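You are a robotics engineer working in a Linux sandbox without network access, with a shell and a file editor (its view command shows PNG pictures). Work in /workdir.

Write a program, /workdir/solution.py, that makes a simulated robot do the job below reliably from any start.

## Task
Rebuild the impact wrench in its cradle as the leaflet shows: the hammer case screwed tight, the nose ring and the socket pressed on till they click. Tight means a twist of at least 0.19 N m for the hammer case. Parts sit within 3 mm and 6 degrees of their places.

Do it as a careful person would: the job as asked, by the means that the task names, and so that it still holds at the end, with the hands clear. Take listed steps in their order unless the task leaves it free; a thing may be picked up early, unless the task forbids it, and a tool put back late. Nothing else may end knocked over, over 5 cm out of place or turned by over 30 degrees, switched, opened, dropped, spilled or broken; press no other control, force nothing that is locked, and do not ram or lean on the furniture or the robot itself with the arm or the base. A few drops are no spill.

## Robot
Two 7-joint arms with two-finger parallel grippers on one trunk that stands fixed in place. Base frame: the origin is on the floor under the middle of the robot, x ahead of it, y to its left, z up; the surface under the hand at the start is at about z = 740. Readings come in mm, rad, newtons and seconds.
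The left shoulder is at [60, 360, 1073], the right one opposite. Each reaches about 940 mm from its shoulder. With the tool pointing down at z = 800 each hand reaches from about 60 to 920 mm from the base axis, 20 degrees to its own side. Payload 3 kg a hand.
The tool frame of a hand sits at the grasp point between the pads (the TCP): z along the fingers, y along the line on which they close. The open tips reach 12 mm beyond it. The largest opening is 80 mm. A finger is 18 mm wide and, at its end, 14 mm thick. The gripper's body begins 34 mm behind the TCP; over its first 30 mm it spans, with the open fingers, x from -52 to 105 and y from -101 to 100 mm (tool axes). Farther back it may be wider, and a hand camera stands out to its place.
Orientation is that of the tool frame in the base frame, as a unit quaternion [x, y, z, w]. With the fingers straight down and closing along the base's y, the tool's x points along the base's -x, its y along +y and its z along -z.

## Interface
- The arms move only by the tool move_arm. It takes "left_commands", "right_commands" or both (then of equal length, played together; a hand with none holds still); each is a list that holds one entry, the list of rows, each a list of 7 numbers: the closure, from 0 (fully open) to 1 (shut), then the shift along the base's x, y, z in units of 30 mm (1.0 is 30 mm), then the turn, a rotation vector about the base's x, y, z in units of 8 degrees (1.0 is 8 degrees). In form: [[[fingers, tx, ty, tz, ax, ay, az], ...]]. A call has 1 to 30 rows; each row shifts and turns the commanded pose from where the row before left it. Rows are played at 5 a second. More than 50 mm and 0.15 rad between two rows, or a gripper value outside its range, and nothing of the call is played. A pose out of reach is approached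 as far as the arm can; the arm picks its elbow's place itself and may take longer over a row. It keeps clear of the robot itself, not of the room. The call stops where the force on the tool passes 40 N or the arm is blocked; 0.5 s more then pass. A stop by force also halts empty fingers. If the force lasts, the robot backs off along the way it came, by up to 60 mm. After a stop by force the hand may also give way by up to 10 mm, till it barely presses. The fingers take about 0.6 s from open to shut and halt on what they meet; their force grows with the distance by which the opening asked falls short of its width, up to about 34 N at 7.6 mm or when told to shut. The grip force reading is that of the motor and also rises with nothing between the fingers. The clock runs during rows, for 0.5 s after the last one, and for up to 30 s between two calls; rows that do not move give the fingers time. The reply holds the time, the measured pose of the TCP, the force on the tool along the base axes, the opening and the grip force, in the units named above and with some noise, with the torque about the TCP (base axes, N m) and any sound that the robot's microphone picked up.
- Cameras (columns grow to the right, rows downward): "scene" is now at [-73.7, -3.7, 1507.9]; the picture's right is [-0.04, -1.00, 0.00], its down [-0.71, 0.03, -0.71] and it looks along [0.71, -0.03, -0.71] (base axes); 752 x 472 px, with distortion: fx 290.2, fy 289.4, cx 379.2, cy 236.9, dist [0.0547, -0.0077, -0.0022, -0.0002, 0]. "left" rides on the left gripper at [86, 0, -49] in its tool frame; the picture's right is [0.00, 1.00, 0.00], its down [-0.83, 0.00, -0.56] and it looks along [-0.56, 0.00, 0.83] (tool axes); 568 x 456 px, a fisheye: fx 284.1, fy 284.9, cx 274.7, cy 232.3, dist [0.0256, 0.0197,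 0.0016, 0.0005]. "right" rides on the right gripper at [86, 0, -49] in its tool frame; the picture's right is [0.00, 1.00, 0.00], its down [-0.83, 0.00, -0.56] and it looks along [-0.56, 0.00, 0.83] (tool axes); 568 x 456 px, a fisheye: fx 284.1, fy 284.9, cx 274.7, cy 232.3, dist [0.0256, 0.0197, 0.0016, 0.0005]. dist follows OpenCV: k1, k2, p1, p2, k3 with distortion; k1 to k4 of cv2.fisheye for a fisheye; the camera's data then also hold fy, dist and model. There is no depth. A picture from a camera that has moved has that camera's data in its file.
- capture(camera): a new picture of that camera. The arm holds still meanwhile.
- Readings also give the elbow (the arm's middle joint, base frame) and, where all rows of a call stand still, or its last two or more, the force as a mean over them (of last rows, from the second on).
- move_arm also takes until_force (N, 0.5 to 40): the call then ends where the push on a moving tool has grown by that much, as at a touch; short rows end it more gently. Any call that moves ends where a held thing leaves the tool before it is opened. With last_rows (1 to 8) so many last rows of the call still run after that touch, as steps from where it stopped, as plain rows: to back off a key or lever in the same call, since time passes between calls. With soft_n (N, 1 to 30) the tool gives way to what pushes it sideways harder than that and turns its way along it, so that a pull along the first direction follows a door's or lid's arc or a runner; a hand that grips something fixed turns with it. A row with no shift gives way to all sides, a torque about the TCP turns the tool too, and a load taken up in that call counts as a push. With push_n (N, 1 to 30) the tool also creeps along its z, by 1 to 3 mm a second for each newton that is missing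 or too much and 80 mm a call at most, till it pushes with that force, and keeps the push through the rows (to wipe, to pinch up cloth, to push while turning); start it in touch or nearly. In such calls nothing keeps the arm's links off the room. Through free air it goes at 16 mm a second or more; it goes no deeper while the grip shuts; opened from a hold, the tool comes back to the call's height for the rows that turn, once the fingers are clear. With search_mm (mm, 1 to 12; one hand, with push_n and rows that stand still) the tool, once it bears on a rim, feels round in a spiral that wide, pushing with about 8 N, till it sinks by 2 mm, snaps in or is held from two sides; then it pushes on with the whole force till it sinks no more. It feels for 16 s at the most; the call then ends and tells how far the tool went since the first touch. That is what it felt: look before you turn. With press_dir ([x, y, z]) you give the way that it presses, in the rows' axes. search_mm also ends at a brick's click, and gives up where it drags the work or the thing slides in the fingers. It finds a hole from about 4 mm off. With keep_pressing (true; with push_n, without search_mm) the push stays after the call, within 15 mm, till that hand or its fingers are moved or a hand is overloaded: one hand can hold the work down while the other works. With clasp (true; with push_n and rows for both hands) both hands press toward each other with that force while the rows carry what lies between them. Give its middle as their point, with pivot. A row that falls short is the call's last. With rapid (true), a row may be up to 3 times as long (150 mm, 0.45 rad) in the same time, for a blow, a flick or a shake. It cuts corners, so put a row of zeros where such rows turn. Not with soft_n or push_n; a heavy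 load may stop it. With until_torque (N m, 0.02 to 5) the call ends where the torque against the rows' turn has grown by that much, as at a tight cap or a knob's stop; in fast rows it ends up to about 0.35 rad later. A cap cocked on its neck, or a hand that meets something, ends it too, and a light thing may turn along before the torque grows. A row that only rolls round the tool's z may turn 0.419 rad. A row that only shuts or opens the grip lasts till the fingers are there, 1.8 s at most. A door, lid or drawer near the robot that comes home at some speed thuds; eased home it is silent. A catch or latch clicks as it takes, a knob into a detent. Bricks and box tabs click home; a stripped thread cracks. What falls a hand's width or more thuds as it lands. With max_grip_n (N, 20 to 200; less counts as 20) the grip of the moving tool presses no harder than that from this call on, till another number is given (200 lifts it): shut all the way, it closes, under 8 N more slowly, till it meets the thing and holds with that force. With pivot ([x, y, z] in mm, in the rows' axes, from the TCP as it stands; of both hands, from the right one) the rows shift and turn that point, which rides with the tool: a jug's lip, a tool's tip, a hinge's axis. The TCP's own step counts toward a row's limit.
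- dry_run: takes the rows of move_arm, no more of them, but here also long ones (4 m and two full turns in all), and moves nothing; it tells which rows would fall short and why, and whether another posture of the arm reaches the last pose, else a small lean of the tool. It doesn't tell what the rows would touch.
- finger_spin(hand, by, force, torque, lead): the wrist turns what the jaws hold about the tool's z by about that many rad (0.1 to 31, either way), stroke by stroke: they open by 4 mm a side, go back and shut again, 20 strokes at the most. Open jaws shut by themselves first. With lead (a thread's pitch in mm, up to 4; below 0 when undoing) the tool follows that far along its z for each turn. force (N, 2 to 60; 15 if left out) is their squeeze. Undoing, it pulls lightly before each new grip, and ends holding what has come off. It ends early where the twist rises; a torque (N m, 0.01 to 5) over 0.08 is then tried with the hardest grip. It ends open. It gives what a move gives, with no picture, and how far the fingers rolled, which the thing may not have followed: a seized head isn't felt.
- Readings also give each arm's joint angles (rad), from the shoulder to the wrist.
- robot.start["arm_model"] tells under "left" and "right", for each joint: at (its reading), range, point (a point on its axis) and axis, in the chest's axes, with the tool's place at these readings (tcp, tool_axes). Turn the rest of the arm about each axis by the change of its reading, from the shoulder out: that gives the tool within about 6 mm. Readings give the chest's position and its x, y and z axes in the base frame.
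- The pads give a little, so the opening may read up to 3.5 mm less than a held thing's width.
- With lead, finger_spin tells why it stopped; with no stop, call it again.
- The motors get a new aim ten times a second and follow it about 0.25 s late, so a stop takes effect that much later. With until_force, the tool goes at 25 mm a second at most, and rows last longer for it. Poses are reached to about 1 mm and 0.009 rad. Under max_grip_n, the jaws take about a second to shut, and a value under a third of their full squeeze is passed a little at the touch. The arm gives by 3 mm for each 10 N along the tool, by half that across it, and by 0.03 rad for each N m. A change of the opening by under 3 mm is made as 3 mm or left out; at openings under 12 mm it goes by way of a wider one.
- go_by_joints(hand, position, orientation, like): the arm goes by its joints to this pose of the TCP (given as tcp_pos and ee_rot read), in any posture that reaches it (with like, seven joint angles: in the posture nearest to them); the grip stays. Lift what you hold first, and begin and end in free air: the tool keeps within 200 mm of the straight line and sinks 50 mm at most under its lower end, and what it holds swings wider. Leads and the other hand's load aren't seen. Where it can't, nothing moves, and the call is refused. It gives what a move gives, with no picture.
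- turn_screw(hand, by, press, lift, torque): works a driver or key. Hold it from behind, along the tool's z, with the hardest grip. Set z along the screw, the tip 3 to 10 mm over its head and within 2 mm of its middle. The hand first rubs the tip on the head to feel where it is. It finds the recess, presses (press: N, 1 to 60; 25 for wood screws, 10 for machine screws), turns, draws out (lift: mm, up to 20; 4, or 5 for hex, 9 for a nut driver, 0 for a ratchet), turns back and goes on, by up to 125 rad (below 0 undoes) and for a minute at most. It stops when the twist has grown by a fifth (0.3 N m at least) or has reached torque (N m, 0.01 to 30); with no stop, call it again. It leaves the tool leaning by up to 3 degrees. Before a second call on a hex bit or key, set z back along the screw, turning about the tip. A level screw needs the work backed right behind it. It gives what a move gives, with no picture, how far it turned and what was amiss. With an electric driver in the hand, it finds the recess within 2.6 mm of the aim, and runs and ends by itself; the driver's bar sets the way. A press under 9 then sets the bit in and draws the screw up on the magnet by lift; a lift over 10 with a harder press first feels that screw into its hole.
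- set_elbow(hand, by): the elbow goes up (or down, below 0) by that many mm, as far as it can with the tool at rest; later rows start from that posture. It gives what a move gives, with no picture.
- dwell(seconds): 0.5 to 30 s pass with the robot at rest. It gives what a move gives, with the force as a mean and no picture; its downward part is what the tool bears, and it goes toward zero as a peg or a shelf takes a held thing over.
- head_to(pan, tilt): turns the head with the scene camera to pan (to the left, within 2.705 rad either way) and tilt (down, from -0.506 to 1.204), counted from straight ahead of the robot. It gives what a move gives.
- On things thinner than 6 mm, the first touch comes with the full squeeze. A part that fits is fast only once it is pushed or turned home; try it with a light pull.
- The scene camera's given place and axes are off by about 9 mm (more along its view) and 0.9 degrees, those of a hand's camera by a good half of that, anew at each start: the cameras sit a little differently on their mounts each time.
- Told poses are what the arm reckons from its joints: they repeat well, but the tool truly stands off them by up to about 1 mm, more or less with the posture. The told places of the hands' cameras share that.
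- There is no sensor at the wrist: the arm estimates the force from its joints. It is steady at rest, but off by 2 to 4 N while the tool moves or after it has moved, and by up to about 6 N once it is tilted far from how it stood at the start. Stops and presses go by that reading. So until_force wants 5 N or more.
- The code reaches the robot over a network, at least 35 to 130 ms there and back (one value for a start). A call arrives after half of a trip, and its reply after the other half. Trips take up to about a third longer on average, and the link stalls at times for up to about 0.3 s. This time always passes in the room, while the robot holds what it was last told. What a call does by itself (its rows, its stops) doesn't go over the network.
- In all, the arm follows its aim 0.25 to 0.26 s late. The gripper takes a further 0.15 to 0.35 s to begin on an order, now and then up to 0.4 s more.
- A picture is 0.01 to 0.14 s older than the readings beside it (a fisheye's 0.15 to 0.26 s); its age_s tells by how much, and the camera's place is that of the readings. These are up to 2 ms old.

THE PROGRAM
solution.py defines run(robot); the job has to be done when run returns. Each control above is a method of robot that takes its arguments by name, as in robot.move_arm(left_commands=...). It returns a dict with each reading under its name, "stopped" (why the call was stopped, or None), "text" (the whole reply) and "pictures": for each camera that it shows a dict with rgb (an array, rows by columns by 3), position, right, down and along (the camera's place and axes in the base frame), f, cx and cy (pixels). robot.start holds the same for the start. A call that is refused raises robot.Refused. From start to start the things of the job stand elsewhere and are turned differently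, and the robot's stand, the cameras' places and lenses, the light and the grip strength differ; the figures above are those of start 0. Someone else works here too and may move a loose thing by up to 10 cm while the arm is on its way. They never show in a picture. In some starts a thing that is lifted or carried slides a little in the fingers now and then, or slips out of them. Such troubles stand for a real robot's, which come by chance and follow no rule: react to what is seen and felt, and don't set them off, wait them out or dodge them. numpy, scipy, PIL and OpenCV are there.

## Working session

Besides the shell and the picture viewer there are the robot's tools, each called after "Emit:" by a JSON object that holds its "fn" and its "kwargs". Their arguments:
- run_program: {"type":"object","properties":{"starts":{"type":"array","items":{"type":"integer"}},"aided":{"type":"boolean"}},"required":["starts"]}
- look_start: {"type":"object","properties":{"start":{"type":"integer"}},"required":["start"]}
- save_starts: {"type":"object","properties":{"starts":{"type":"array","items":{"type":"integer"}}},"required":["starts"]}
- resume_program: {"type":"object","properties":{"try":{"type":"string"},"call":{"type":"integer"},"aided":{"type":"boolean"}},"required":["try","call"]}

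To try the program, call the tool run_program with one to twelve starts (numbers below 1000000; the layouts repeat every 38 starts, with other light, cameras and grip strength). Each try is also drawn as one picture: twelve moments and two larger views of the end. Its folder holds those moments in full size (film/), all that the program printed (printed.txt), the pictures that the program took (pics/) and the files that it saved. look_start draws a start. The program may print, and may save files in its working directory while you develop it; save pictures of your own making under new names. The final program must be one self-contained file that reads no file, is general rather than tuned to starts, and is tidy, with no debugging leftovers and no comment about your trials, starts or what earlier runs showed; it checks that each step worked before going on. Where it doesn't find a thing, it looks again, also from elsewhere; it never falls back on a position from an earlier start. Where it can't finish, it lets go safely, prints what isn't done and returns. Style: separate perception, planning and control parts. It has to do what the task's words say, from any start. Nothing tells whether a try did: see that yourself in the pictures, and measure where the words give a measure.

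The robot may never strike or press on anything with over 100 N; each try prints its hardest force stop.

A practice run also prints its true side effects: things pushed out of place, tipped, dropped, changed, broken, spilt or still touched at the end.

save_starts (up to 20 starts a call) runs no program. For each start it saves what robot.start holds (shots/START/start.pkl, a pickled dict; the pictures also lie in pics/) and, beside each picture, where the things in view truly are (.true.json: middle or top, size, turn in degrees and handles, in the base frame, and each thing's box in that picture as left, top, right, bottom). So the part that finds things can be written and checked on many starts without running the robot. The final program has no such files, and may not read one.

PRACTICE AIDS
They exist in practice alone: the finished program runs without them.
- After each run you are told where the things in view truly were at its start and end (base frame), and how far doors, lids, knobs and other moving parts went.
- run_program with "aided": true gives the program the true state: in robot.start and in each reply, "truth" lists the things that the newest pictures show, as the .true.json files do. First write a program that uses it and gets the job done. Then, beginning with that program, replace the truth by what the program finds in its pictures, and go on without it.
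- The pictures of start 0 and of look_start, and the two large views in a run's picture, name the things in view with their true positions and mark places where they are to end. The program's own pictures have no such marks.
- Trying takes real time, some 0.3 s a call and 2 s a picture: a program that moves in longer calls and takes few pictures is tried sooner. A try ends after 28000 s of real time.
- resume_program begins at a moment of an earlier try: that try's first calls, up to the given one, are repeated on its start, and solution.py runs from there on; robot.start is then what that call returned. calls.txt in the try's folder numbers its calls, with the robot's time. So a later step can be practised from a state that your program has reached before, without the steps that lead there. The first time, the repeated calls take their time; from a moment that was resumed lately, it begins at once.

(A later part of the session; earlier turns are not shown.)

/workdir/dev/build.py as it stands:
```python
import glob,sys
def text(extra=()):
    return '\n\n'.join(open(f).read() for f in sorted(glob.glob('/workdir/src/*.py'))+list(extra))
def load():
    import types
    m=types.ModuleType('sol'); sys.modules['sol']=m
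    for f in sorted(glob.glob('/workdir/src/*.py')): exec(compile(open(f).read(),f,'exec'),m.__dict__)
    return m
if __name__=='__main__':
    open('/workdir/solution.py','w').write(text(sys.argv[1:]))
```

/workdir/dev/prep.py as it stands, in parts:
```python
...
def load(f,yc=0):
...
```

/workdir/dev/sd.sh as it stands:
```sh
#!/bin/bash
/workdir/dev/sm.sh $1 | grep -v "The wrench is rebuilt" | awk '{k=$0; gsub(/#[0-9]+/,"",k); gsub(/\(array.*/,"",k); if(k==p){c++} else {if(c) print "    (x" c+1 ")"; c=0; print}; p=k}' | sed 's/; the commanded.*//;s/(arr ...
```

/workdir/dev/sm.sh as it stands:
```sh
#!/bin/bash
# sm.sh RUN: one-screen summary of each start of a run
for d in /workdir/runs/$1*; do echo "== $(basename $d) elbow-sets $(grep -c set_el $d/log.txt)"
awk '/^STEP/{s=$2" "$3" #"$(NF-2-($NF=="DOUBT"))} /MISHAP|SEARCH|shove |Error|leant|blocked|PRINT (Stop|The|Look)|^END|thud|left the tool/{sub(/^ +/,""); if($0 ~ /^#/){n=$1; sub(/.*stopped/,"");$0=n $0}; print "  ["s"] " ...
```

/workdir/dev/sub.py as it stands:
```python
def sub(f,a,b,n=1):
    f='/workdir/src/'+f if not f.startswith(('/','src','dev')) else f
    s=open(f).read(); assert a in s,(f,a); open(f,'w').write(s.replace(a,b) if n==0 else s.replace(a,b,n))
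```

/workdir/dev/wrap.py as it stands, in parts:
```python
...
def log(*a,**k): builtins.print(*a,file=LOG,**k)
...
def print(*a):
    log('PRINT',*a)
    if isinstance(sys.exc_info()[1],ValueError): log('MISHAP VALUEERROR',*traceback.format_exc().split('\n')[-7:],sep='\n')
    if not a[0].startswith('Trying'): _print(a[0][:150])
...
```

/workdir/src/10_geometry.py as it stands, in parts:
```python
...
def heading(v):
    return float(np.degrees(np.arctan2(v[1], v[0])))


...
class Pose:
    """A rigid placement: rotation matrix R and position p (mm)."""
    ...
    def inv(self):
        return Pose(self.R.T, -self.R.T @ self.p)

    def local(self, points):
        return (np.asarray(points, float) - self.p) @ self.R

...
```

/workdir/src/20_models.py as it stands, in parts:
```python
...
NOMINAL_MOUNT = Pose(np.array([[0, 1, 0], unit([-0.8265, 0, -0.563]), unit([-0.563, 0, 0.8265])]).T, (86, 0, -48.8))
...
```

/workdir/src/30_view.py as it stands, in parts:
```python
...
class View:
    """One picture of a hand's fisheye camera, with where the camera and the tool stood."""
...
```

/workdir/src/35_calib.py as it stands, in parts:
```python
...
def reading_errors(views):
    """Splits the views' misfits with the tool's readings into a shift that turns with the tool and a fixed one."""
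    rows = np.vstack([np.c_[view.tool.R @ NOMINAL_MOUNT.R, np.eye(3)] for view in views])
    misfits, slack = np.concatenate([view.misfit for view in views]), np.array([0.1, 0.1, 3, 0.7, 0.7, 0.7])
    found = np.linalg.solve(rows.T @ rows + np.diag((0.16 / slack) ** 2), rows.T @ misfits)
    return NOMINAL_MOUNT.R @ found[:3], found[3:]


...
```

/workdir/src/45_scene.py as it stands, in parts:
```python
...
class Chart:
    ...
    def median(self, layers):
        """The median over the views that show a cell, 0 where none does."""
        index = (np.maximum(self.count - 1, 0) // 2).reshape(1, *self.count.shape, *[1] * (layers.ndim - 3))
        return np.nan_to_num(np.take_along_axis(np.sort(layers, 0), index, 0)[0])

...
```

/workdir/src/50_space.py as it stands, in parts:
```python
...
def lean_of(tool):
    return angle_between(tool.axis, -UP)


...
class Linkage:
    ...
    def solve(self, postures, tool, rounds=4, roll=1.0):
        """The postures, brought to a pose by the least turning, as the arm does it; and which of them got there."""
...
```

Emit:
{"fn": "run_program", "kwargs": {"starts": [110,111,112,113,114,115,116,117,118,119]}}

```text
start 110: the program ran to its end; ended at 1332 s after 513 calls; force stops 0; side effects: none; picture: runs/050_start110/film.png
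truly, at the start (base frame, mm): copper wound stator middle [775.0, 140.0, 765.0], turned -89.0 degrees; magnet rotor middle [617.0, 130.0, 762.0], turned 173.0 degrees; bearing plate middle [840.0, 337.0, 746.0], turned 128.0 degrees; planet carrier middle [695.0, 262.0, 766.0], turned -85.0 degrees; brass planet gear middle [764.0, 278.0, 758.0], turned -85.0 degrees; brass planet gear middle [777.0, 239.0, 758.0], turned -85.0 degrees; brass planet gear middle [771.0, 200.0, 758.0], turned -85.0 degrees; ring gear middle [832.0, 223.0, 752.0], turned 77.0 degrees; cam shaft middle [651.0, 326.0, 769.0], turned 50.0 degrees; brass spring seat middle [636.0, -252.0, 761.0], turned -87.0 degrees; blue spring middle [593.0, -333.0, 760.0], turned 55.0 degrees; impact hammer middle [584.0, -432.0, 760.0], turned -32.0 degrees; winged anvil middle [688.0, -173.0, 749.0], turned 19.0 degrees; white thrust washer middle [706.0, -310.0, 758.0], turned -87.0 degrees; hammer case middle [792.0, -226.0, 778.0], turned -113.0 degrees; rubber nose ring middle [787.0, -353.0, 754.0], turned -87.0 degrees
truly, at the end (base frame, mm): hammer case middle [666.0, -50.0, 852.0], turned -174.0 degrees; rubber nose ring middle [666.0, -50.0, 894.0], turned -89.0 degrees; black nut socket middle [666.0, -50.0, 920.0], turned -94.0 degrees; motor parts board middle [695.0, 202.0, 751.0], turned -85.0 degrees; hammer parts board middle [710.0, -313.0, 751.0], turned -87.0 degrees; stripped wrench body middle [734.0, -49.0, 805.0], turned -90.0 degrees; service cradle middle [740.0, -50.0, 767.0], turned -90.0 degrees; wrench leaflet middle [1024.0, -20.0, 873.0], turned -99.0 degrees
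The wrench is rebuilt.

start 111: the program ran to its end; ended at 1113 s after 427 calls; force stops 0; side effects: none; picture: runs/050_start111/film.png
truly, at the start (base frame, mm): copper wound stator middle [795.0, 153.0, 762.0], turned -114.0 degrees; magnet rotor middle [768.0, 354.0, 761.0], turned -69.0 degrees; bearing plate middle [664.0, 308.0, 755.0], turned -133.0 degrees; planet carrier middle [704.0, 388.0, 754.0], turned -79.0 degrees; brass planet gear middle [786.0, 337.0, 758.0], turned -88.0 degrees; brass planet gear middle [796.0, 298.0, 758.0], turned -88.0 degrees; brass planet gear middle [788.0, 259.0, 758.0], turned -88.0 degrees; ring gear middle [776.0, 387.0, 752.0], turned 5.0 degrees; cam shaft middle [694.0, 240.0, 774.0], turned 86.0 degrees; brass spring seat middle [630.0, -200.0, 761.0], turned -90.0 degrees; blue spring middle [561.0, -281.0, 755.0], turned -139.0 degrees; impact hammer middle [608.0, -433.0, 755.0], turned -88.0 degrees; winged anvil middle [556.0, -142.0, 761.0], turned 105.0 degrees; white thrust washer middle [697.0, -262.0, 758.0], turned -90.0 degrees; hammer case middle [795.0, -193.0, 778.0], turned 124.0 degrees; rubber nose ring middle [761.0, -292.0, 754.0], turned 7.0 degrees
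truly, at the end (base frame, mm): hammer case middle [666.0, 0.0, 852.0], turned -124.0 degrees; rubber nose ring middle [666.0, 0.0, 894.0], turned -5.0 degrees; black nut socket middle [667.0, 0.0, 920.0], turned -94.0 degrees; hammer parts board middle [700.0, -265.0, 751.0], turned -90.0 degrees; motor parts board middle [713.0, 265.0, 751.0], turned -88.0 degrees; stripped wrench body middle [734.0, 1.0, 805.0], turned -90.0 degrees; service cradle middle [740.0, 0.0, 767.0], turned -90.0 degrees; wrench leaflet middle [1029.0, 32.0, 873.0], turned -92.0 degrees
The wrench is rebuilt.

start 112: the program ran to its end; ended at 1083 s after 431 calls; force stops 0; side effects: none; picture: runs/050_start112/film.png
truly, at the start (base frame, mm): copper wound stator middle [836.0, 257.0, 761.0], turned 20.0 degrees; magnet rotor middle [863.0, 139.0, 753.0], turned 86.0 degrees; bearing plate middle [721.0, 248.0, 755.0], turned 125.0 degrees; planet carrier middle [587.0, 49.0, 755.0], turned 30.0 degrees; brass planet gear middle [776.0, 219.0, 758.0], turned -95.0 degrees; brass planet gear middle [783.0, 179.0, 758.0], turned -95.0 degrees; brass planet gear middle [770.0, 142.0, 758.0], turned -95.0 degrees; ring gear middle [576.0, 206.0, 756.0], turned 176.0 degrees; cam shaft middle [716.0, 121.0, 778.0], turned 101.0 degrees; brass spring seat middle [630.0, -300.0, 761.0], turned -90.0 degrees; blue spring middle [684.0, -307.0, 760.0], turned 148.0 degrees; impact hammer middle [604.0, -440.0, 764.0], turned 156.0 degrees; winged anvil middle [596.0, -241.0, 761.0], turned -101.0 degrees; white thrust washer middle [697.0, -362.0, 758.0], turned -90.0 degrees; hammer case middle [829.0, -215.0, 769.0], turned 65.0 degrees; rubber nose ring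 middle [775.0, -410.0, 754.0], turned -90.0 degrees
truly, at the end (base frame, mm): hammer case middle [666.0, -100.0, 852.0], turned -14.0 degrees; rubber nose ring middle [666.0, -100.0, 894.0], turned -76.0 degrees; black nut socket middle [667.0, -100.0, 920.0], turned -96.0 degrees; motor parts board middle [696.0, 156.0, 751.0], turned -95.0 degrees; hammer parts board middle [700.0, -365.0, 751.0], turned -90.0 degrees; stripped wrench body middle [734.0, -100.0, 805.0], turned -90.0 degrees; service cradle middle [740.0, -100.0, 767.0], turned -90.0 degrees; wrench leaflet middle [1031.0, -209.0, 873.0], turned -78.0 degrees
The wrench is rebuilt.

start 113: the program ran to its end; ended at 1027 s after 395 calls; force stops 0; side effects: none; picture: runs/050_start113/film.png
truly, at the start (base frame, mm): copper wound stator middle [647.0, 188.0, 765.0], turned -5.0 degrees; magnet rotor middle [569.0, 45.0, 772.0], turned -76.0 degrees; bearing plate middle [565.0, 154.0, 752.0], turned 156.0 degrees; planet carrier middle [724.0, 56.0, 757.0], turned 164.0 degrees; brass planet gear middle [775.0, 235.0, 758.0], turned -90.0 degrees; brass planet gear middle [785.0, 195.0, 758.0], turned -90.0 degrees; brass planet gear middle [775.0, 157.0, 758.0], turned -90.0 degrees; ring gear middle [828.0, 92.0, 755.0], turned -51.0 degrees; cam shaft middle [563.0, 112.0, 771.0], turned 128.0 degrees; brass spring seat middle [630.0, -300.0, 761.0], turned -90.0 degrees; blue spring middle [695.0, -316.0, 760.0], turned -22.0 degrees; impact hammer middle [568.0, -484.0, 759.0], turned 136.0 degrees; winged anvil middle [693.0, -239.0, 766.0], turned -34.0 degrees; white thrust washer middle [697.0, -362.0, 758.0], turned -90.0 degrees; hammer case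 middle [807.0, -273.0, 778.0], turned 44.0 degrees; rubber nose ring middle [562.0, -386.0, 751.0], turned 61.0 degrees
truly, at the end (base frame, mm): hammer case middle [666.0, -100.0, 852.0], turned -125.0 degrees; rubber nose ring middle [666.0, -100.0, 894.0], turned 126.0 degrees; black nut socket middle [667.0, -100.0, 920.0], turned -91.0 degrees; hammer parts board middle [700.0, -365.0, 751.0], turned -90.0 degrees; motor parts board middle [700.0, 165.0, 751.0], turned -90.0 degrees; stripped wrench body middle [734.0, -99.0, 805.0], turned -90.0 degrees; service cradle middle [740.0, -100.0, 767.0], turned -90.0 degrees; wrench leaflet middle [1025.0, -2.0, 873.0], turned -86.0 degrees
The wrench is rebuilt.

start 114: the program ran to its end; ended at 1492 s after 584 calls; force stops 0; side effects: iw socket on the floor; picture: runs/050_start114/film.png
truly, at the start (base frame, mm): copper wound stator middle [821.0, 354.0, 762.0], turned -67.0 degrees; magnet rotor middle [582.0, 220.0, 781.0], turned -165.0 degrees; bearing plate middle [687.0, 143.0, 753.0], turned -18.0 degrees; planet carrier middle [576.0, 370.0, 754.0], turned -94.0 degrees; brass planet gear middle [763.0, 331.0, 758.0], turned -86.0 degrees; brass planet gear middle [776.0, 291.0, 758.0], turned -86.0 degrees; brass planet gear middle [769.0, 253.0, 758.0], turned -86.0 degrees; ring gear middle [559.0, 154.0, 752.0], turned 128.0 degrees; cam shaft middle [668.0, 378.0, 769.0], turned -175.0 degrees; brass spring seat middle [638.0, -207.0, 761.0], turned -85.0 degrees; blue spring middle [557.0, -233.0, 751.0], turned -10.0 degrees; impact hammer middle [616.0, -345.0, 764.0], turned -82.0 degrees; winged anvil middle [722.0, -148.0, 768.0], turned -171.0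 degrees; white thrust washer middle [710.0, -263.0, 758.0], turned -85.0 degrees; hammer case middle [812.0, -188.0, 778.0], turned 1.0 degrees; rubber nose ring middle [791.0, -305.0, 754.0], turned -85.0 degrees
truly, at the end (base frame, mm): winged anvil middle [665.0, 1.0, 894.0], turned 86.0 degrees; hammer case middle [666.0, 0.0, 852.0], turned 176.0 degrees; rubber nose ring middle [666.0, 0.0, 894.0], turned -92.0 degrees; motor parts board middle [693.0, 255.0, 751.0], turned -86.0 degrees; hammer parts board middle [715.0, -268.0, 751.0], turned -84.0 degrees; stripped wrench body middle [734.0, 0.0, 805.0], turned -90.0 degrees; service cradle middle [740.0, 0.0, 767.0], turned -90.0 degrees; wrench leaflet middle [1036.0, -23.0, 873.0], turned -91.0 degrees
Stopping: the socket is not to be found. Not built in: socket.

start 115: the program ran to its end; ended at 991 s after 394 calls; force stops 0; side effects: none; picture: runs/050_start115/film.png
truly, at the start (base frame, mm): copper wound stator middle [614.0, 355.0, 765.0], turned 140.0 degrees; magnet rotor middle [672.0, 159.0, 781.0], turned 108.0 degrees; bearing plate middle [782.0, 142.0, 753.0], turned -104.0 degrees; planet carrier middle [838.0, 285.0, 755.0], turned -169.0 degrees; brass planet gear middle [778.0, 324.0, 758.0], turned -94.0 degrees; brass planet gear middle [785.0, 284.0, 758.0], turned -94.0 degrees; brass planet gear middle [772.0, 246.0, 758.0], turned -94.0 degrees; ring gear middle [612.0, 193.0, 756.0], turned -164.0 degrees; cam shaft middle [726.0, 357.0, 774.0], turned -96.0 degrees; brass spring seat middle [624.0, -197.0, 761.0], turned -92.0 degrees; blue spring middle [577.0, -169.0, 760.0], turned -170.0 degrees; impact hammer middle [598.0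, -356.0, 764.0], turned -166.0 degrees; winged anvil middle [532.0, -273.0, 749.0], turned 109.0 degrees; white thrust washer middle [689.0, -261.0, 758.0], turned -92.0 degrees; hammer case middle [795.0, -179.0, 778.0], turned 21.0 degrees; rubber nose ring middle [765.0, -312.0, 754.0], turned -92.0 degrees
truly, at the end (base frame, mm): hammer case middle [665.0, 0.0, 852.0], turned -173.0 degrees; rubber nose ring middle [665.0, 0.0, 894.0], turned -90.0 degrees; black nut socket middle [665.0, 0.0, 920.0], turned -95.0 degrees; motor parts board middle [698.0, 260.0, 751.0], turned -94.0 degrees; hammer parts board middle [692.0, -264.0, 751.0], turned -92.0 degrees; stripped wrench body middle [733.0, 0.0, 805.0], turned -90.0 degrees; service cradle middle [740.0, 0.0, 767.0], turned -90.0 degrees; wrench leaflet middle [1029.0, 25.0, 873.0], turned -95.0 degrees
The wrench is rebuilt.

start 116: the program ran to its end; ended at 1170 s after 457 calls; force stops 0; side effects: none; picture: runs/050_start116/film.png
truly, at the start (base frame, mm): copper wound stator middle [572.0, 325.0, 762.0], turned -113.0 degrees; magnet rotor middle [874.0, 233.0, 752.0], turned -95.0 degrees; bearing plate middle [680.0, 237.0, 755.0], turned -63.0 degrees; planet carrier middle [693.0, 285.0, 763.0], turned -177.0 degrees; brass planet gear middle [781.0, 336.0, 758.0], turned -91.0 degrees; brass planet gear middle [790.0, 296.0, 758.0], turned -91.0 degrees; brass planet gear middle [780.0, 258.0, 758.0], turned -91.0 degrees; ring gear middle [793.0, 148.0, 752.0], turned -69.0 degrees; cam shaft middle [580.0, 210.0, 774.0], turned -22.0 degrees; brass spring seat middle [618.0, -203.0, 761.0], turned -87.0 degrees; blue spring middle [844.0, -245.0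, 751.0], turned -31.0 degrees; impact hammer middle [617.0, -312.0, 764.0], turned -43.0 degrees; winged anvil middle [676.0, -126.0, 749.0], turned -1.0 degrees; white thrust washer middle [688.0, -261.0, 758.0], turned -87.0 degrees; hammer case middle [773.0, -125.0, 769.0], turned 90.0 degrees; rubber nose ring middle [769.0, -305.0, 754.0], turned -87.0 degrees
truly, at the end (base frame, mm): hammer case middle [665.0, 1.0, 852.0], turned 141.0 degrees; rubber nose ring middle [665.0, 1.0, 894.0], turned -82.0 degrees; black nut socket middle [665.0, 1.0, 920.0], turned 86.0 degrees; motor parts board middle [705.0, 268.0, 751.0], turned -91.0 degrees; stripped wrench body middle [734.0, 1.0, 805.0], turned -90.0 degrees; service cradle middle [740.0, 0.0, 767.0], turned -90.0 degrees; hammer parts board middle [687.0, -385.0, 751.0], turned -125.0 degrees; wrench leaflet middle [1030.0, -21.0, 873.0], turned -91.0 degrees
The wrench is rebuilt.

start 117: the program ran to its end; ended at 106 s after 90 calls; force stops 0; side effects: none; picture: runs/050_start117/film.png
truly, at the start (base frame, mm): copper wound stator middle [615.0, 281.0, 762.0], turned 57.0 degrees; magnet rotor middle [617.0, 133.0, 781.0], turned -163.0 degrees; bearing plate middle [705.0, 98.0, 755.0], turned -87.0 degrees; planet carrier middle [703.0, 50.0, 754.0], turned 131.0 degrees; brass planet gear middle [778.0, 242.0, 758.0], turned -87.0 degrees; brass planet gear middle [790.0, 203.0, 758.0], turned -87.0 degrees; brass planet gear middle [781.0, 164.0, 758.0], turned -87.0 degrees; ring gear middle [770.0, 113.0, 756.0], turned -4.0 degrees; cam shaft middle [729.0, 267.0, 774.0], turned -163.0 degrees; brass spring seat middle [642.0, -300.0, 761.0],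 turned -92.0 degrees; blue spring middle [844.0, -420.0, 756.0], turned -46.0 degrees; impact hammer middle [580.0, -485.0, 760.0], turned -37.0 degrees; winged anvil middle [556.0, -362.0, 761.0], turned 113.0 degrees; white thrust washer middle [707.0, -364.0, 758.0], turned -92.0 degrees; hammer case middle [771.0, -248.0, 776.0], turned 58.0 degrees; rubber nose ring middle [783.0, -414.0, 754.0], turned -92.0 degrees
truly, at the end (base frame, mm): copper wound stator middle [615.0, 281.0, 762.0], turned 57.0 degrees; magnet rotor middle [617.0, 133.0, 781.0], turned -163.0 degrees; bearing plate middle [705.0, 98.0, 755.0], turned -87.0 degrees; planet carrier middle [703.0, 50.0, 754.0], turned 131.0 degrees; brass planet gear middle [778.0, 242.0, 758.0], turned -87.0 degrees; brass planet gear middle [790.0, 203.0, 758.0], turned -87.0 degrees; brass planet gear middle [781.0, 164.0, 758.0], turned -87.0 degrees; ring gear middle [770.0, 113.0, 756.0], turned -4.0 degrees; cam shaft middle [729.0, 267.0, 774.0], turned -163.0 degrees; brass spring seat middle [642.0, -300.0, 761.0], turned -92.0 degrees; blue spring middle [844.0, -420.0, 756.0], turned -46.0 degrees; impact hammer middle [580.0, -485.0, 760.0], turned -37.0 degrees; winged anvil middle [556.0, -362.0, 761.0], turned 113.0 degrees; white thrust washer middle [707.0, -364.0, 758.0], turned -92.0 degrees; hammer case middle [771.0, -248.0, 776.0], turned 58.0 degrees; rubber nose ring middle [783.0, -414.0, 754.0], turned -92.0 degrees
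Looking again: the two hands see the housing in different places.
Looking again: the two hands see the housing in different places.
Looking again: the two hands see the housing in different places.
Stopping: the bench could not be made out. Not built in: stator, rotor, bearing plate, planet carrier, planet gear, planet gear, planet gear, ring gea

start 118: the program ran to its end; ended at 1055 s after 419 calls; force stops 0; side effects: none; picture: runs/050_start118/film.png
truly, at the start (base frame, mm): copper wound stator middle [589.0, 349.0, 765.0], turned -90.0 degrees; magnet rotor middle [841.0, 195.0, 772.0], turned -3.0 degrees; bearing plate middle [713.0, 223.0, 755.0], turned -77.0 degrees; planet carrier middle [711.0, 147.0, 754.0], turned 39.0 degrees; brass planet gear middle [775.0, 335.0, 758.0], turned -90.0 degrees; brass planet gear middle [785.0, 295.0, 758.0], turned -90.0 degrees; brass planet gear middle [775.0, 257.0, 758.0], turned -90.0 degrees; ring gear middle [600.0, 198.0, 756.0], turned -59.0 degrees; cam shaft middle [676.0, 287.0, 774.0], turned -171.0 degrees; brass spring seat middle [655.0, -179.0, 761.0], turned -89.0 degrees; blue spring middle [573.0, -159.0, 754.0], turned -86.0 degrees; impact hammer middle [632.0, -309.0, 764.0], turned -75.0 degrees; winged anvil middle [722.0, -178.0, 770.0], turned -89.0 degrees; white thrust washer middle [723.0, -240.0, 758.0], turned -89.0 degrees; hammer case middle [825.0, -172.0, 778.0], turned -56.0 degrees; rubber nose ring middle [802.0, -286.0, 754.0], turned -89.0 degrees
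truly, at the end (base frame, mm): magnet rotor middle [665.0, 1.0, 798.0], turned 9.0 degrees; bearing plate middle [665.0, 1.0, 811.0], turned -62.0 degrees; planet carrier middle [666.0, 2.0, 826.0], turned -90.0 degrees; brass planet gear middle [660.0, 12.0, 826.0], turned -91.0 degrees; brass planet gear middle [690.0, 87.0, 744.0], turned -56.0 degrees; brass planet gear middle [678.0, 2.0, 826.0], turned -36.0 degrees; ring gear middle [599.0, 198.0, 756.0], turned -59.0 degrees; cam shaft middle [675.0, 287.0, 774.0], turned -172.0 degrees; brass spring seat middle [655.0, -179.0, 761.0], turned -89.0 degrees; blue spring middle [573.0, -159.0, 754.0], turned -86.0 degrees; impact hammer middle [632.0, -309.0, 764.0], turned -75.0 degrees; winged anvil middle [722.0, -178.0, 770.0], turned -89.0 degrees; white thrust washer middle [723.0, -240.0, 758.0], turned -89.0 degrees; hammer case middle [825.0, -172.0, 778.0], turned -56.0 degrees; rubber nose ring middle [802.0, -286.0, 754.0], turned -89.0 degrees; black nut socket middle [737.0, -357.0, 760.0], turned -100.0 degrees
Stopping: the planet gear could not be built in. Not built in: planet gear, ring gear, cam shaft, spring seat, spring, hammer, anvil, thrust washer, h

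start 119: the program ran to its end; ended at 1165 s after 457 calls; force stops 1, the hardest at 40 N; side effects: none; picture: runs/050_start119/film.png
truly, at the start (base frame, mm): copper wound stator middle [793.0, 158.0, 764.0], turned -169.0 degrees; magnet rotor middle [614.0, 307.0, 781.0], turned -105.0 degrees; bearing plate middle [718.0, 152.0, 752.0], turned 14.0 degrees; planet carrier middle [633.0, 384.0, 754.0], turned 56.0 degrees; brass planet gear middle [780.0, 339.0, 758.0], turned -87.0 degrees; brass planet gear middle [792.0, 299.0, 758.0], turned -87.0 degrees; brass planet gear middle [784.0, 261.0, 758.0], turned -87.0 degrees; ring gear middle [580.0, 198.0, 754.0], turned -127.0 degrees; cam shaft middle [851.0, 316.0, 769.0], turned 71.0 degrees; brass spring seat middle [625.0, -195.0, 761.0], turned -89.0 degrees; blue spring middle [543.0, -212.0, 754.0], turned -85.0 degrees; impact hammer middle [544.0, -406.0, 755.0], turned 103.0 degrees; winged anvil middle [653.0, -128.0, 749.0], turned 69.0 degrees; white thrust washer middle [693.0, -256.0, 758.0], turned -89.0 degrees; hammer case middle [786.0, -170.0, 778.0], turned 50.0 degrees; rubber nose ring middle [772.0, -302.0, 754.0], turned -89.0 degrees
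truly, at the end (base frame, mm): hammer case middle [666.0, 0.0, 852.0], turned -112.0 degrees; rubber nose ring middle [666.0, 0.0, 894.0], turned -88.0 degrees; black nut socket middle [666.0, 0.0, 920.0], turned -177.0 degrees; hammer parts board middle [696.0, -258.0, 751.0], turned -89.0 degrees; motor parts board middle [709.0, 265.0, 751.0], turned -87.0 degrees; stripped wrench body middle [734.0, 1.0, 805.0], turned -90.0 degrees; service cradle middle [740.0, 0.0, 767.0], turned -90.0 degrees; wrench leaflet middle [1022.0, 54.0, 873.0], turned -93.0 degrees
The wrench is rebuilt.
```

```bash
cd /workdir; dev/sd.sh 050 | grep -v "left the tool\|elbow-sets 0xx" | cut -c1-160
```

```text
== 050_start110 elbow-sets 0
  [5 planet #128] MISHAP the fingers do not hold the planet gear
  [6 planet #156] SEARCH left ['planet gear']
  [12 anvil #312] shove 
  [16 socket #449] MISHAP the socket's square hole is not seen
  [16 socket #479] END call 513 t=1195s cpu=187 rss=327
== 050_start111 elbow-sets 0
  [10 spring #236] MISHAP the spring has moved
  [10 spring #246] SEARCH right ['spring']
  [16 socket #391] END call 427 t=1171s cpu=227 rss=328
== 050_start112 elbow-sets 0
  [10 spring #233] MISHAP the spring has moved
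  [10 spring #243] SEARCH right ['spring']
  [16 socket #396] END call 431 t=1053s cpu=162 rss=324
== 050_start113 elbow-sets 0
  [16 socket #361] END call 395 t=1055s cpu=173 rss=312
== 050_start114 elbow-sets 0
  [3 planet #82] MISHAP the fingers do not hold the planet carrier
  [3 planet #92] SEARCH left ['planet carrier']
  [16 socket #388] #405#405 move_a r4  [ 602.5  -25.  1023.1] F[-0.7  1.6 -1.5] w9.9 E-195,1346 q0.5,0.8  {'heard': 'thud'}
  [16 socket #388] MISHAP the fingers do not hold the socket
  [16 socket #409] SEARCH right ['socket']
  [16 socket #435] SEARCH left ['socket']
  [16 socket #464] SEARCH right ['socket']
  [16 socket #489] SEARCH left ['socket']
  [16 socket #514] SEARCH right ['socket']
  [16 socket #547] SEARCH left ['socket']
  [16 socket #583] PRINT Stopping: the socket is not to be found. Not built in: socket.
  [16 socket #583] END call 584 t=1400s cpu=307 rss=331
== 050_start115 elbow-sets 0
  [16 socket #360] END call 394 t=951s cpu=148 rss=302
== 050_start116 elbow-sets 0
  [15 nose #357] SEARCH right ['nose ring']
  [16 socket #402] MISHAP the fingers met something on their way to the socket
  [16 socket #418] END call 457 t=1105s cpu=172 rss=328
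== 050_start117 elbow-sets 0
  [] MISHAP the two hands see the housing in different places
  [] PRINT Looking again: the two hands see the housing in different places.
  [] MISHAP the two hands see the housing in different places
  [] PRINT Looking again: the two hands see the housing in different places.
  [] MISHAP the two hands see the housing in different places
  [] PRINT Looking again: the two hands see the housing in different places.
  [] PRINT Stopping: the bench could not be made out. Not built in: stator, rotor, bearing plate, planet carrier, p
  [] END call 90 t=180s cpu=25 rss=250
== 050_start118 elbow-sets 0
  [4 planet #100] MISHAP the fingers do not hold the planet gear
  [5 planet #136] MISHAP the right hand did not get to where it was sent
  [6 planet #163] SEARCH left ['planet gear']
  [6 planet #187] shove 
  [6 planet #187] MISHAP the fingers met something on their way to the planet gear
  [6 planet #196] shove 
  [6 planet #196] MISHAP the fingers met something on their way to the planet gear
  [6 planet #205] shove 
  [6 planet #216] shove None
  [6 planet #216] MISHAP the planet gear cannot be taken as it lies
  [6 planet #220] SEARCH left []
  [6 planet #244] shove None
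  [6 planet #244] MISHAP the planet gear cannot be taken as it lies
  [6 planet #248] shove None
  [6 planet #248] MISHAP the planet gear cannot be taken as it lies
  [6 planet #252] shove None
  [6 planet #252] MISHAP the planet gear cannot be taken as it lies
  [6 planet #256] shove None
  [6 planet #256] MISHAP the planet gear cannot be taken as it lies
  [6 planet #260] shove None
  [6 planet #260] MISHAP the planet gear cannot be taken as it lies
  [6 planet #264] SEARCH left []
  [6 planet #291] shove None
  [6 planet #291] MISHAP the planet gear cannot be taken as it lies
  [6 planet #295] shove None
  [6 planet #295] MISHAP the planet gear cannot be taken as it lies
  [6 planet #299] shove None
  [6 planet #299] MISHAP the planet gear cannot be taken as it lies
  [6 planet #303] shove None
  [6 planet #303] MISHAP the planet gear cannot be taken as it lies
  [6 planet #307] shove 
  [6 planet #307] MISHAP the fingers met something on their way to the planet gear
  [6 planet #315] SEARCH left []
  [6 planet #339] shove None
  [6 planet #339] MISHAP the planet gear cannot be taken as it lies
  [6 planet #343] shove None
  [6 planet #343] MISHAP the planet gear cannot be taken as it lies
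  [6 planet #347] shove None
  [6 planet #347] MISHAP the planet gear cannot be taken as it lies
  [6 planet #352] shove None
  [6 planet #352] MISHAP the planet gear cannot be taken as it lies
  [6 planet #357] shove 
  [6 planet #357] MISHAP the fingers met something on their way to the planet gear
  [6 planet #365] SEARCH left []
  [6 planet #389] shove 
  [6 planet #389] MISHAP the fingers met something on their way to the planet gear
  [6 planet #397] shove None
  [6 planet #397] MISHAP the planet gear cannot be taken as it lies
  [6 planet #401] shove None
  [6 planet #401] MISHAP the planet gear cannot be taken as it lies
  [6 planet #406] shove 
  [6 planet #406] MISHAP the fingers met something on their way to the planet gear
  [6 planet #414] shove None
  [6 planet #414] MISHAP the planet gear cannot be taken as it lies
  [6 planet #414] PRINT Stopping: the planet gear could not be built in. Not built in: planet gear, ring gear, cam shaft, spring
  [6 planet #414] END call 419 t=1052s cpu=241 rss=320
== 050_start119 elbow-sets 0
  [10 spring #211] MISHAP the fingers do not hold the spring
  [10 spring #225] SEARCH right ['spring']
  [16 socket #421] END call 457 t=1099s cpu=168 rss=353
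```

```bash
cd /workdir && grep -v "^   #" runs/050_start117/log.txt | cut -c1-200; ls runs/050_start117 runs/050_start117/pics | head -20; grep -h "  housing" runs/04[4-9]_*/log.txt runs/050_*/log.txt | python3 -c "
import sys,re,numpy as np
R=[[float(v) for v in re.findall(r'-?\d+\.\d*',l)] for l in sys.stdin]
P=np.array([r[:3]+r[-1:] for r in R]); d=P[0::2]-P[1::2]
np.set_printoptions(precision=2,suppress=True)
n=np.linalg.norm(d[:,:3],axis=1); print(len(n),np.sort(n)[-12:],np.median(n)); print(np.sort(P[:,3])[:10])
"
```

```text
  readings [ 2.98 -0.08 -3.11] [ 0.42  0.54 -5.38]
  housing [668.8  -92.32 810.16] t0.0@-101 y-0.6 0.37287839621794017
  readings [ 0.01  0.01 -0.13] [-0.48  0.52  0.64]
  housing [664.4  -98.7  814.62] t0.0@103 y-1.3 0.6653434765282621
  MISHAP the two hands see the housing in different places
PRINT Looking again: the two hands see the housing in different places.
  readings [ 3.04 -0.07 -3.24] [ 0.47  0.42 -5.53]
  housing [665.66 -99.42 806.36] t0.0@-81 y-0.2 0.6124969005575932
  readings [-0.02 -0.05 -0.08] [-0.48  0.43  0.7 ]
  housing [664.05 -98.58 814.89] t0.0@87 y0.1 0.6444517709419201
  MISHAP the two hands see the housing in different places
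PRINT Looking again: the two hands see the housing in different places.
  readings [ 3.03 -0.1  -3.13] [ 0.47  0.32 -5.41]
  housing [669.78 -92.93 810.7 ] t0.0@-110 y-0.4 0.34361500751367824
  readings [ 0.06  0.   -0.13] [-0.35  0.41  0.71]
  housing [664.91 -98.39 814.51] t0.0@114 y-0.9 0.6502509088334343
  MISHAP the two hands see the housing in different places
PRINT Looking again: the two hands see the housing in different places.
PRINT Stopping: the bench could not be made out. Not built in: stator, rotor, bearing plate, planet carrier, planet gear, planet gear, planet gear, ring gear, cam shaft, spring seat, spring, hammer, a
END call 90 t=180s cpu=25 rss=250
runs/050_start117:
calls.txt
film
film.png
log.txt
pics
printed.txt
solution.py

runs/050_start117/pics:
000_left.json
000_left.png
000_right.json
000_right.png
000_scene.json
000_scene.png
002_left.json
002_left.png
003_right.json
003_right.png
51 [1.9  1.96 2.19 2.21 2.35 2.35 2.4  2.49 2.66 8.25 8.72 8.94] 1.3548800684931719
[0.34 0.37 0.46 0.46 0.47 0.48 0.49 0.51 0.51 0.51]
```

```bash
cd /workdir && grep -h "  readings" runs/04[4-9]_*/log.txt runs/050_*/log.txt | python3 -c "
import sys,re,numpy as np
R=np.array([[float(v) for v in re.findall(r'-?\d+\.\d*',l)] for l in sys.stdin])
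np.set_printoptions(precision=2,suppress=True,linewidth=150)
print(len(R)); print(R[np.argsort(-np.linalg.norm(R,axis=1))][:22]); print(np.median(abs(R),0))
"; head -12 runs/050_start117/log.txt | cut -c1-120; cat runs/050_start117/pics/002_left.json; echo; cat runs/050_start117/pics/003_right.json; echo;  cat runs/050_start117/pics/000_left.json; cat dev/env.py
```

```text
102
[[ 3.04 -0.07 -3.24  0.47  0.42 -5.53]
 [ 3.03 -0.1  -3.13  0.47  0.32 -5.41]
 [ 2.98 -0.08 -3.11  0.42  0.54 -5.38]
 [-3.39 -0.01  4.99 -0.41  0.67  0.87]
 [-2.62 -0.12  3.83 -0.18  0.41 -0.05]
 [ 1.84 -0.02 -1.89 -0.08  0.64 -2.47]
 [ 0.08 -0.12 -0.06 -0.9   0.03  0.98]
 [ 0.1   0.07 -0.18  0.98  0.25  0.83]
 [-0.01  0.01  0.12 -0.81  0.36  0.96]
 [-0.03  0.06 -0.04 -0.83 -0.37  0.9 ]
 [ 0.7   0.09 -0.8  -0.52  0.26 -0.28]
 [ 0.05  0.04 -0.18  0.78 -0.31  0.88]
 [-0.01 -0.1  -0.11  0.76 -0.34  0.88]
 [-0.05  0.11 -0.01 -0.75  0.06  0.91]
 [ 0.04 -0.06 -0.11  0.56 -0.59  0.85]
 [ 0.03 -0.07 -0.11 -0.74 -0.03  0.91]
 [-0.05  0.05  0.03  0.62 -0.27  0.95]
 [ 0.07 -0.01 -0.11  0.28  0.76  0.82]
 [ 0.14  0.04 -0.18 -0.08 -0.88  0.71]
 [-0.03 -0.01  0.08  0.65 -0.25  0.91]
 [ 0.06 -0.03 -0.05 -0.26 -0.69  0.87]
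 [ 0.08 -0.02 -0.16  0.4  -0.71  0.76]]
[0.05 0.06 0.1  0.39 0.41 0.46]
   #1 move_a l11  [568.3  42.  920.8] F[ 0.6 -0.4  1.2] w10.4 E275,1343 q-0.1,0.8  
   #4 move_a l11  [568.1 306.8 921. ] F[ 2.4 -0.2  0.5] w79.6 E347,1377 q0.0,0.7  
   #7 move_a l17  [553.  321.4 921.2] F[1.  0.6 1.4] w44.5 E354,1382 q-0.0,0.7  
   #10 move_a l10  [633.  151.3 920.9] F[1.  0.3 1.5] w79.6 E311,1338 q-0.1,0.8  
   #13 move_a l10  [752.4 302.  921.1] F[1.7 0.3 2.1] w9.2 E352,1286 q-0.1,0.9  
   #16 move_a l10  [814.6 119.9 936.6] F[ 0.9 -0.5  1.5] w45.1 E291,1206 q0.0,1.1  
   #19 move_a l14  [788.7 307.1 944.7] F[ 3.  -0.8  1.2] w80.1 E314,1293 q0.2,0.6  
   #22 move_a l11  [830.8  41.1 952.9] F[2.4 0.7 0.5] w80.1 E219,1198 q0.0,0.8  
   #25 move_a l12  [738.1 122.7 920.2] F[ 1.6 -0.3  1.1] w45.1 E236,1262 q0.2,1.0  
   #28 move_a l9  [572.4 137.7 921.2] F[ 1.3 -1.   3.3] w80.1 E268,1359 q0.2,0.7  
  readings [ 2.98 -0.08 -3.11] [ 0.42  0.54 -5.38]
  housing [668.8  -92.32 810.16] t0.0@-101 y-0.6 0.37287839621794017
{"position": [479.3, 42.1, 967.6], "right": [-0.0033, 1.0, 0.0006], "down": [0.8289, 0.0024, 0.5594], "along": [0.5594, 0.0024, -0.8289], "f": 284.1, "cx": 274.7, "cy": 232.3, "fy": 284.9, "dist": [0.0256, 0.0197, 0.0016, 0.0005], "model": "fisheye", "age_s": 0.223}
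{"position": [482.0, -226.4, 970.5], "right": [0.003, 1.0, -0.0035], "down": [0.8262, -0.0004, 0.5634], "along": [0.5634, -0.0046, -0.8262], "f": 284.1, "cx": 274.7, "cy": 232.3, "fy": 284.9, "dist": [0.0256, 0.0197, 0.0016, 0.0005], "model": "fisheye", "age_s": 0.177}
{"position": [443.8, 162.6, 1117.9], "right": [-0.0015, 1.0, -0.0013], "down": [0.8271, 0.0021, 0.5621], "along": [0.5621, -0.0003, -0.8271], "f": 284.1, "cx": 274.7, "cy": 232.3, "fy": 284.9, "dist": [0.0256, 0.0197, 0.0016, 0.0005], "model": "fisheye", "age_s": 0.215}import sys; sys.path.insert(0,'/workdir/dev')
import build,pickle,json,time,glob,os
S=build.load(); globals().update({k:v for k,v in S.__dict__.items() if not k.startswith('__')})
np.set_printoptions(precision=2,suppress=True,linewidth=170)
def mkview(d,mount=None): return View(d['pic'],d[d['cam']+'_gripper_width'],mount or NOMINAL_MOUNT)
def tile(v,c,s,pts=None,n=280,gamma=.65,color=(0,255,0),up=None):
    c=np.array(c,float); z=unit(c-v.eye); x=unit(np.cross(z,UP if up is None else up)); y=np.cross(z,x)
    a=np.linspace(-s,s,n); uv=v.project(c+a[None,:,None]*x+a[:,None,None]*y)
    im=(255*(sample(v.rgb,uv,cv2.INTER_CUBIC)[...,::-1]/255.)**gamma).astype(np.uint8).copy()
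    if pts is not None and len(pts):
        d=pts-v.eye; d=d*(np.linalg.norm(c-v.eye)/(d@z))[:,None]; q=(np.c_[d@x,d@y]/s+1)/2*(n-1)
        for p in q: cv2.circle(im,(int(p[0]*8),int(p[1]*8)),6,color,-1,cv2.LINE_AA,3)
    return im
def sheet(tiles,cols,name='a'):
    tiles=list(tiles)
    while len(tiles)%cols: tiles.append(tiles[0]*0)
    cv2.imwrite(f'/workdir/pics/{name}.png',np.vstack([np.hstack(tiles[i:i+cols]) for i in range(0,len(tiles),cols)]))
def truth(s):
    seen={}
    for c in ['scene','left','right']:
        for t in json.load(open(f'/workdir/shots/{s%38}/pics/000_{c}.true.json'))['things']: seen[(t['name'],tuple(t['centre']))]=t
    return list(seen.values())
```

Emit:
{"fn": "save_starts", "kwargs": {"starts": [117]}}

```text
shots/117: start.pkl, pics/000_scene.true.json, pics/000_right.true.json, pics/000_left.true.json
```

```bash
cd /workdir/dev && cat > t70.py <<'E'
from env import *
import re
run=sys.argv[1]
tcp={}
for l in open(f'/workdir/runs/{run}/log.txt'):
    m=re.match(r'\s+#(\d+) move_a l\d+\s+\[([^\]]*)\]',l)
    if m: tcp[int(m[1])+1]=np.array(m[2].split(),float)
for f in sorted(glob.glob(f'/workdir/runs/{run}/pics/*_left.json'))[1:31]:
    n=int(os.path.basename(f)[:3]); d=json.load(open(f))
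    axes=np.array([d['right'],d['down'],d['along']]).T
    told=Pose(Rotation.from_matrix(axes).as_matrix(),d['position']); tool=told@NOMINAL_MOUNT.inv()
    if n in tcp:
        mis=tool.p-tcp[n]; print(n,'base',mis,'tool',mis@tool.R,'cam',mis@told.R,'yaw %.0f lean %.0f'%(heading(-tool.R[:,0]),lean_of(tool)))
d=pickle.load(open('/workdir/shots/117/start.pkl','rb'))
for s in('left','right'):
    v=View(d['pictures'][s],80,NOMINAL_MOUNT); T=Pose(Rotation.from_quat(d[s+'_ee_rot']).as_matrix(),d[s+'_tcp_pos'])
    print(s,T.local(v.camera.p),np.degrees(Rotation.from_matrix(T.R.T@v.tool.R).as_rotvec()),T.p,d['arm_model'][s]['tcp'],d['chest position'])
E
python3 t70.py 050_start117; grep -l "readings \[-3.39\|readings \[-2.62\|readings \[ 1.84\|readings \[ 0.7 " ../runs/0[45]*/log.txt
```

```text
2 base [-3.21  0.42 -2.37] tool [3.2  0.42 2.39] cam [ 0.42 -3.99  0.17] yaw 0 lean 0
20 base [  25.44 -184.07  -10.77] tool [-177.27  -38.46   41.72] cam [-38.46 123.02 134.29] yaw -70 lean 10
23 base [-44.65 266.5  -11.38] tool [ 46.31 266.46  -0.58] cam [266.46 -37.95 -26.55] yaw -0 lean 15
38 base [  12.73 -279.54   -2.05] tool [ -12.51 -279.54    2.65] cam [-279.54    8.85    9.24] yaw 0 lean 0
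41 base [-67.79 155.93  -2.71] tool [ 68.38 155.68   2.39] cam [155.68 -57.86 -36.52] yaw -0 lean 0
59 base [213.28 169.35  21.03] tool [-211.13  169.77   34.8 ] cam [169.77 154.9  147.62] yaw -0 lean 15
62 base [210.67  44.44  28.83] tool [-207.73   45.42   44.4 ] cam [ 45.42 146.69 153.64] yaw -0 lean 20
80 base [-235.68   18.29  -25.2 ] tool [  18.61 -235.77   24.09] cam [-235.77  -28.95    9.44] yaw -90 lean 0
83 base [-197.96  114.21  -34.13] tool [ 114.57 -197.94   33.06] cam [-197.94 -113.3   -37.18] yaw -90 lean 0
left [ 89.2    0.68 -46.4 ] [0.08 0.06 0.03] [ 533.   162.1 1071.5] [533.0, 162.1, -1.5] [0.0, 0.1, 1073.1]
right [ 86.3   0.8 -49.8] [0.08 0.04 0.02] [ 488.7 -312.2 1138.2] [488.8, -312.0, 65.1] [0.0, 0.1, 1073.1]
../runs/045_start80/log.txt
../runs/045_start87/log.txt
../runs/050_start118/log.txt
../runs/050_start119/log.txt
```

```bash
cd /workdir/dev && cat > t70.py <<'E'
from env import *
import re
for run in sys.argv[1:]:
    tcp=[]
    for l in open(f'/workdir/runs/{run}/log.txt'):
        m=re.match(r'\s+#(\d+) move_a l\d+\s+\[([^\]]*)\]',l)
        if m: tcp.append(np.array(m[2].split(),float))
    tcp=np.array(tcp); print(run)
    for f in sorted(glob.glob(f'/workdir/runs/{run}/pics/*_left.json'))[1:12]:
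        n=int(os.path.basename(f)[:3]); d=json.load(open(f))
        axes=np.array([d['right'],d['down'],d['along']]).T
        told=Pose(Rotation.from_matrix(axes).as_matrix(),d['position']); tool=told@NOMINAL_MOUNT.inv()
        mis=tool.p-tcp[np.linalg.norm(tcp-tool.p,axis=1).argmin()]; print(n,'base',mis,'tool',mis@tool.R,'cam',mis@told.R,'yaw %.0f lean %.0f'%(heading(-tool.R[:,0]),lean_of(tool)))
E
python3 t70.py 050_start117;  grep -h "  readings" ../runs/045_start80/log.txt ../runs/045_start87/log.txt ../runs/050_start11[89]/log.txt; python3 - <<'E'
from env import *
R=[]
for f in sorted(glob.glob('/workdir/runs/0[2-5]*/pics/000_left.json')): pass
for f in sorted(glob.glob('/workdir/shots/*/start.pkl')):
    d=pickle.load(open(f,'rb'))
    for s in('left','right'):
        v=View(d['pictures'][s],80,NOMINAL_MOUNT); T=Pose(Rotation.from_quat(d[s+'_ee_rot']).as_matrix(),d[s+'_tcp_pos'])
        m=T.local(v.camera.p)-NOMINAL_MOUNT.p
        if np.linalg.norm(m)>1.8: print(f.split('/')[-2],s,m,m@NOMINAL_MOUNT.R,d['pictures'][s]['f'])
print(len(glob.glob('/workdir/shots/*/start.pkl')))
E
```

```text
050_start117
2 base [-3.21  0.42 -2.37] tool [3.2  0.42 2.39] cam [ 0.42 -3.99  0.17] yaw 0 lean 0
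6 base [-2.95  0.6  -2.48] tool [2.94 0.6  2.48] cam [ 0.6  -3.83  0.39] yaw -0 lean 0
9 base [ 0.16  4.16 -2.33] tool [4.16 0.17 2.33] cam [ 0.17 -4.75 -0.42] yaw -90 lean 0
13 base [ 0.17  4.15 -2.4 ] tool [4.15 0.18 2.4 ] cam [ 0.18 -4.78 -0.35] yaw -90 lean 0
16 base [ 0.23  3.96 -2.02] tool [3.96 0.23 2.02] cam [ 0.23 -4.41 -0.56] yaw -90 lean 0
20 base [-0.46  3.13 -2.67] tool [3.51 0.63 2.1 ] cam [ 0.63 -4.08 -0.24] yaw -70 lean 10
23 base [-2.55  0.5  -3.18] tool [3.29 0.5  2.42] cam [ 0.5  -4.08  0.15] yaw -0 lean 15
27 base [-2.21  0.37 -3.5 ] tool [3.27 0.37 2.54] cam [ 0.37 -4.13  0.26] yaw -0 lean 20
30 base [-1.88 -2.4  -2.21] tool [ 3.04 -0.1   2.22] cam [-0.1  -3.76  0.12] yaw 50 lean 0
34 base [-0.84 -2.75 -2.43] tool [ 2.87 -0.15  2.44] cam [-0.15 -3.74  0.4 ] yaw 70 lean 0
38 base [-3.47  0.26 -2.15] tool [3.47 0.27 2.14] cam [ 0.27 -4.07 -0.18] yaw 0 lean 0
  readings [-0.04 -0.07  0.15] [0.46 0.43 0.19]
  readings [-3.39 -0.01  4.99] [-0.41  0.67  0.87]
  readings [ 0.01  0.   -0.06] [0.06 0.65 0.01]
  readings [ 0.7   0.09 -0.8 ] [-0.52  0.26 -0.28]
  readings [-2.62 -0.12  3.83] [-0.18  0.41 -0.05]
  readings [ 0.04 -0.02 -0.12] [-0.61 -0.18  0.67]
  readings [ 0.05 -0.14 -0.01] [0.53 0.39 0.03]
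  readings [ 1.84 -0.02 -1.89] [-0.08  0.64 -2.47]
117 left [3.2  0.68 2.4 ] [ 0.68 -3.99  0.18] 284.1
20 left [-1.7 -0.7  2.7] [-0.7  -0.12  3.19] 284.1
41
```

```bash
cd /workdir && python3 - <<'E'
import sys; sys.path.insert(0,'dev')
from sub import sub
sub('35_calib.py','''    """Splits the views' misfits with the tool's readings into a shift that turns with the tool and a fixed one."""
    rows = np.vstack([np.c_[view.tool.R @ NOMINAL_MOUNT.R, np.eye(3)] for view in views])
    misfits, slack = np.concatenate([view.misfit for view in views]), np.array([0.1, 0.1, 3, 0.7, 0.7, 0.7])
    found = np.linalg.solve(rows.T @ rows + np.diag((0.16 / slack) ** 2), rows.T @ misfits)
    return''','''    """Splits the views' misfits with the tool's readings into a shift that turns with the tool, along as few
    of the camera's axes as will do, and a fixed one."""
    def split(slack, noise=0.2):
        scaled = rows * slack / noise
        normal = scaled.T @ scaled + np.eye(6)
        shares = np.linalg.solve(normal, scaled.T @ misfits / noise)
        return np.linalg.slogdet(normal)[1] - shares @ normal @ shares + 2 * np.sum(slack > 1), shares * slack

    rows = np.vstack([np.c_[view.tool.R @ NOMINAL_MOUNT.R, np.eye(3)] for view in views])
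    misfits = np.concatenate([view.misfit for view in views])
    splits = [split(np.array([*turning, 0.7, 0.7, 0.7])) for turning in product((0.1, 3), repeat=3)]
    _, found = min(splits, key=lambda pair: pair[0])
    return''')
E
cd dev && cat > t70.py <<'E'
from env import *
import re,types
out=[]
for run in sorted(glob.glob('/workdir/runs/04[0-9]_*')+glob.glob('/workdir/runs/050_*')):
    tcp=[];old=None
    for l in open(f'{run}/log.txt'):
        m=re.match(r'\s+#(\d+) move_a l\d+\s+\[([^\]]*)\]',l)
        if m and len(tcp)<10: tcp.append(np.array(m[2].split(),float))
        if l.startswith('  readings') and old is None: old=np.array(re.findall(r'-?\d+\.\d*',l),float)
    if old is None: continue
    tcp=np.array(tcp); V=[]
    for f in sorted(glob.glob(f'{run}/pics/*_left.json'))[1:11]:
        d=json.load(open(f))
        axes=np.array([d['right'],d['down'],d['along']]).T
        told=Pose(Rotation.from_matrix(axes).as_matrix(),d['position']); tool=told@NOMINAL_MOUNT.inv()
        V.append(types.SimpleNamespace(tool=tool,misfit=tool.p-tcp[np.linalg.norm(tcp-tool.p,axis=1).argmin()]))
    if max(np.linalg.norm(v.misfit) for v in V)>12: continue
    s,b=reading_errors(V); out.append(abs(np.r_[s,b]-old).max())
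    if out[-1]>0.15 or abs(s).max()>.5: print(os.path.basename(run),old,'cam',s@NOMINAL_MOUNT.R,b)
print(len(out),np.median(out))
E
python3 t70.py
```

```text
044_start78 [ 0.15 -0.13 -0.28 -0.   -0.52 -0.17] cam [-0.11 -0.06 -0.08] [-0.05 -0.52  0.07]
045_start81 [ 0.16 -0.18 -0.18 -0.33 -0.56 -0.18] cam [-0.15 -0.09 -0.07] [-0.37 -0.56 -0.01]
045_start86 [-0.16  0.15  0.24 -0.47 -0.27  0.34] cam [0.13 0.08 0.08] [-0.42 -0.27  0.12]
046_start97 [ 0.11 -0.   -0.26  0.36  0.31 -0.21] cam [-0.   -0.04 -0.07] [0.32 0.33 0.01]
046_start98 [ 0.12  0.03 -0.18  0.34 -0.59 -0.09] cam [ 0.02 -0.06 -0.06] [ 0.31 -0.58  0.07]
049_start104 [ 0.1   0.03 -0.24 -0.4  -0.41 -0.1 ] cam [ 0.03 -0.03 -0.06] [-0.43 -0.39  0.09]
050_start117 [ 2.98 -0.08 -3.11  0.42  0.54 -5.38] cam [-0.04 -4.23 -0.01] [0.33 0.49 0.06]
050_start118 [-2.62 -0.12  3.83 -0.18  0.41 -0.05] cam [-0.1   0.01  4.64] [-0.18  0.4  -0.05]
61 0.07108562771412244
```

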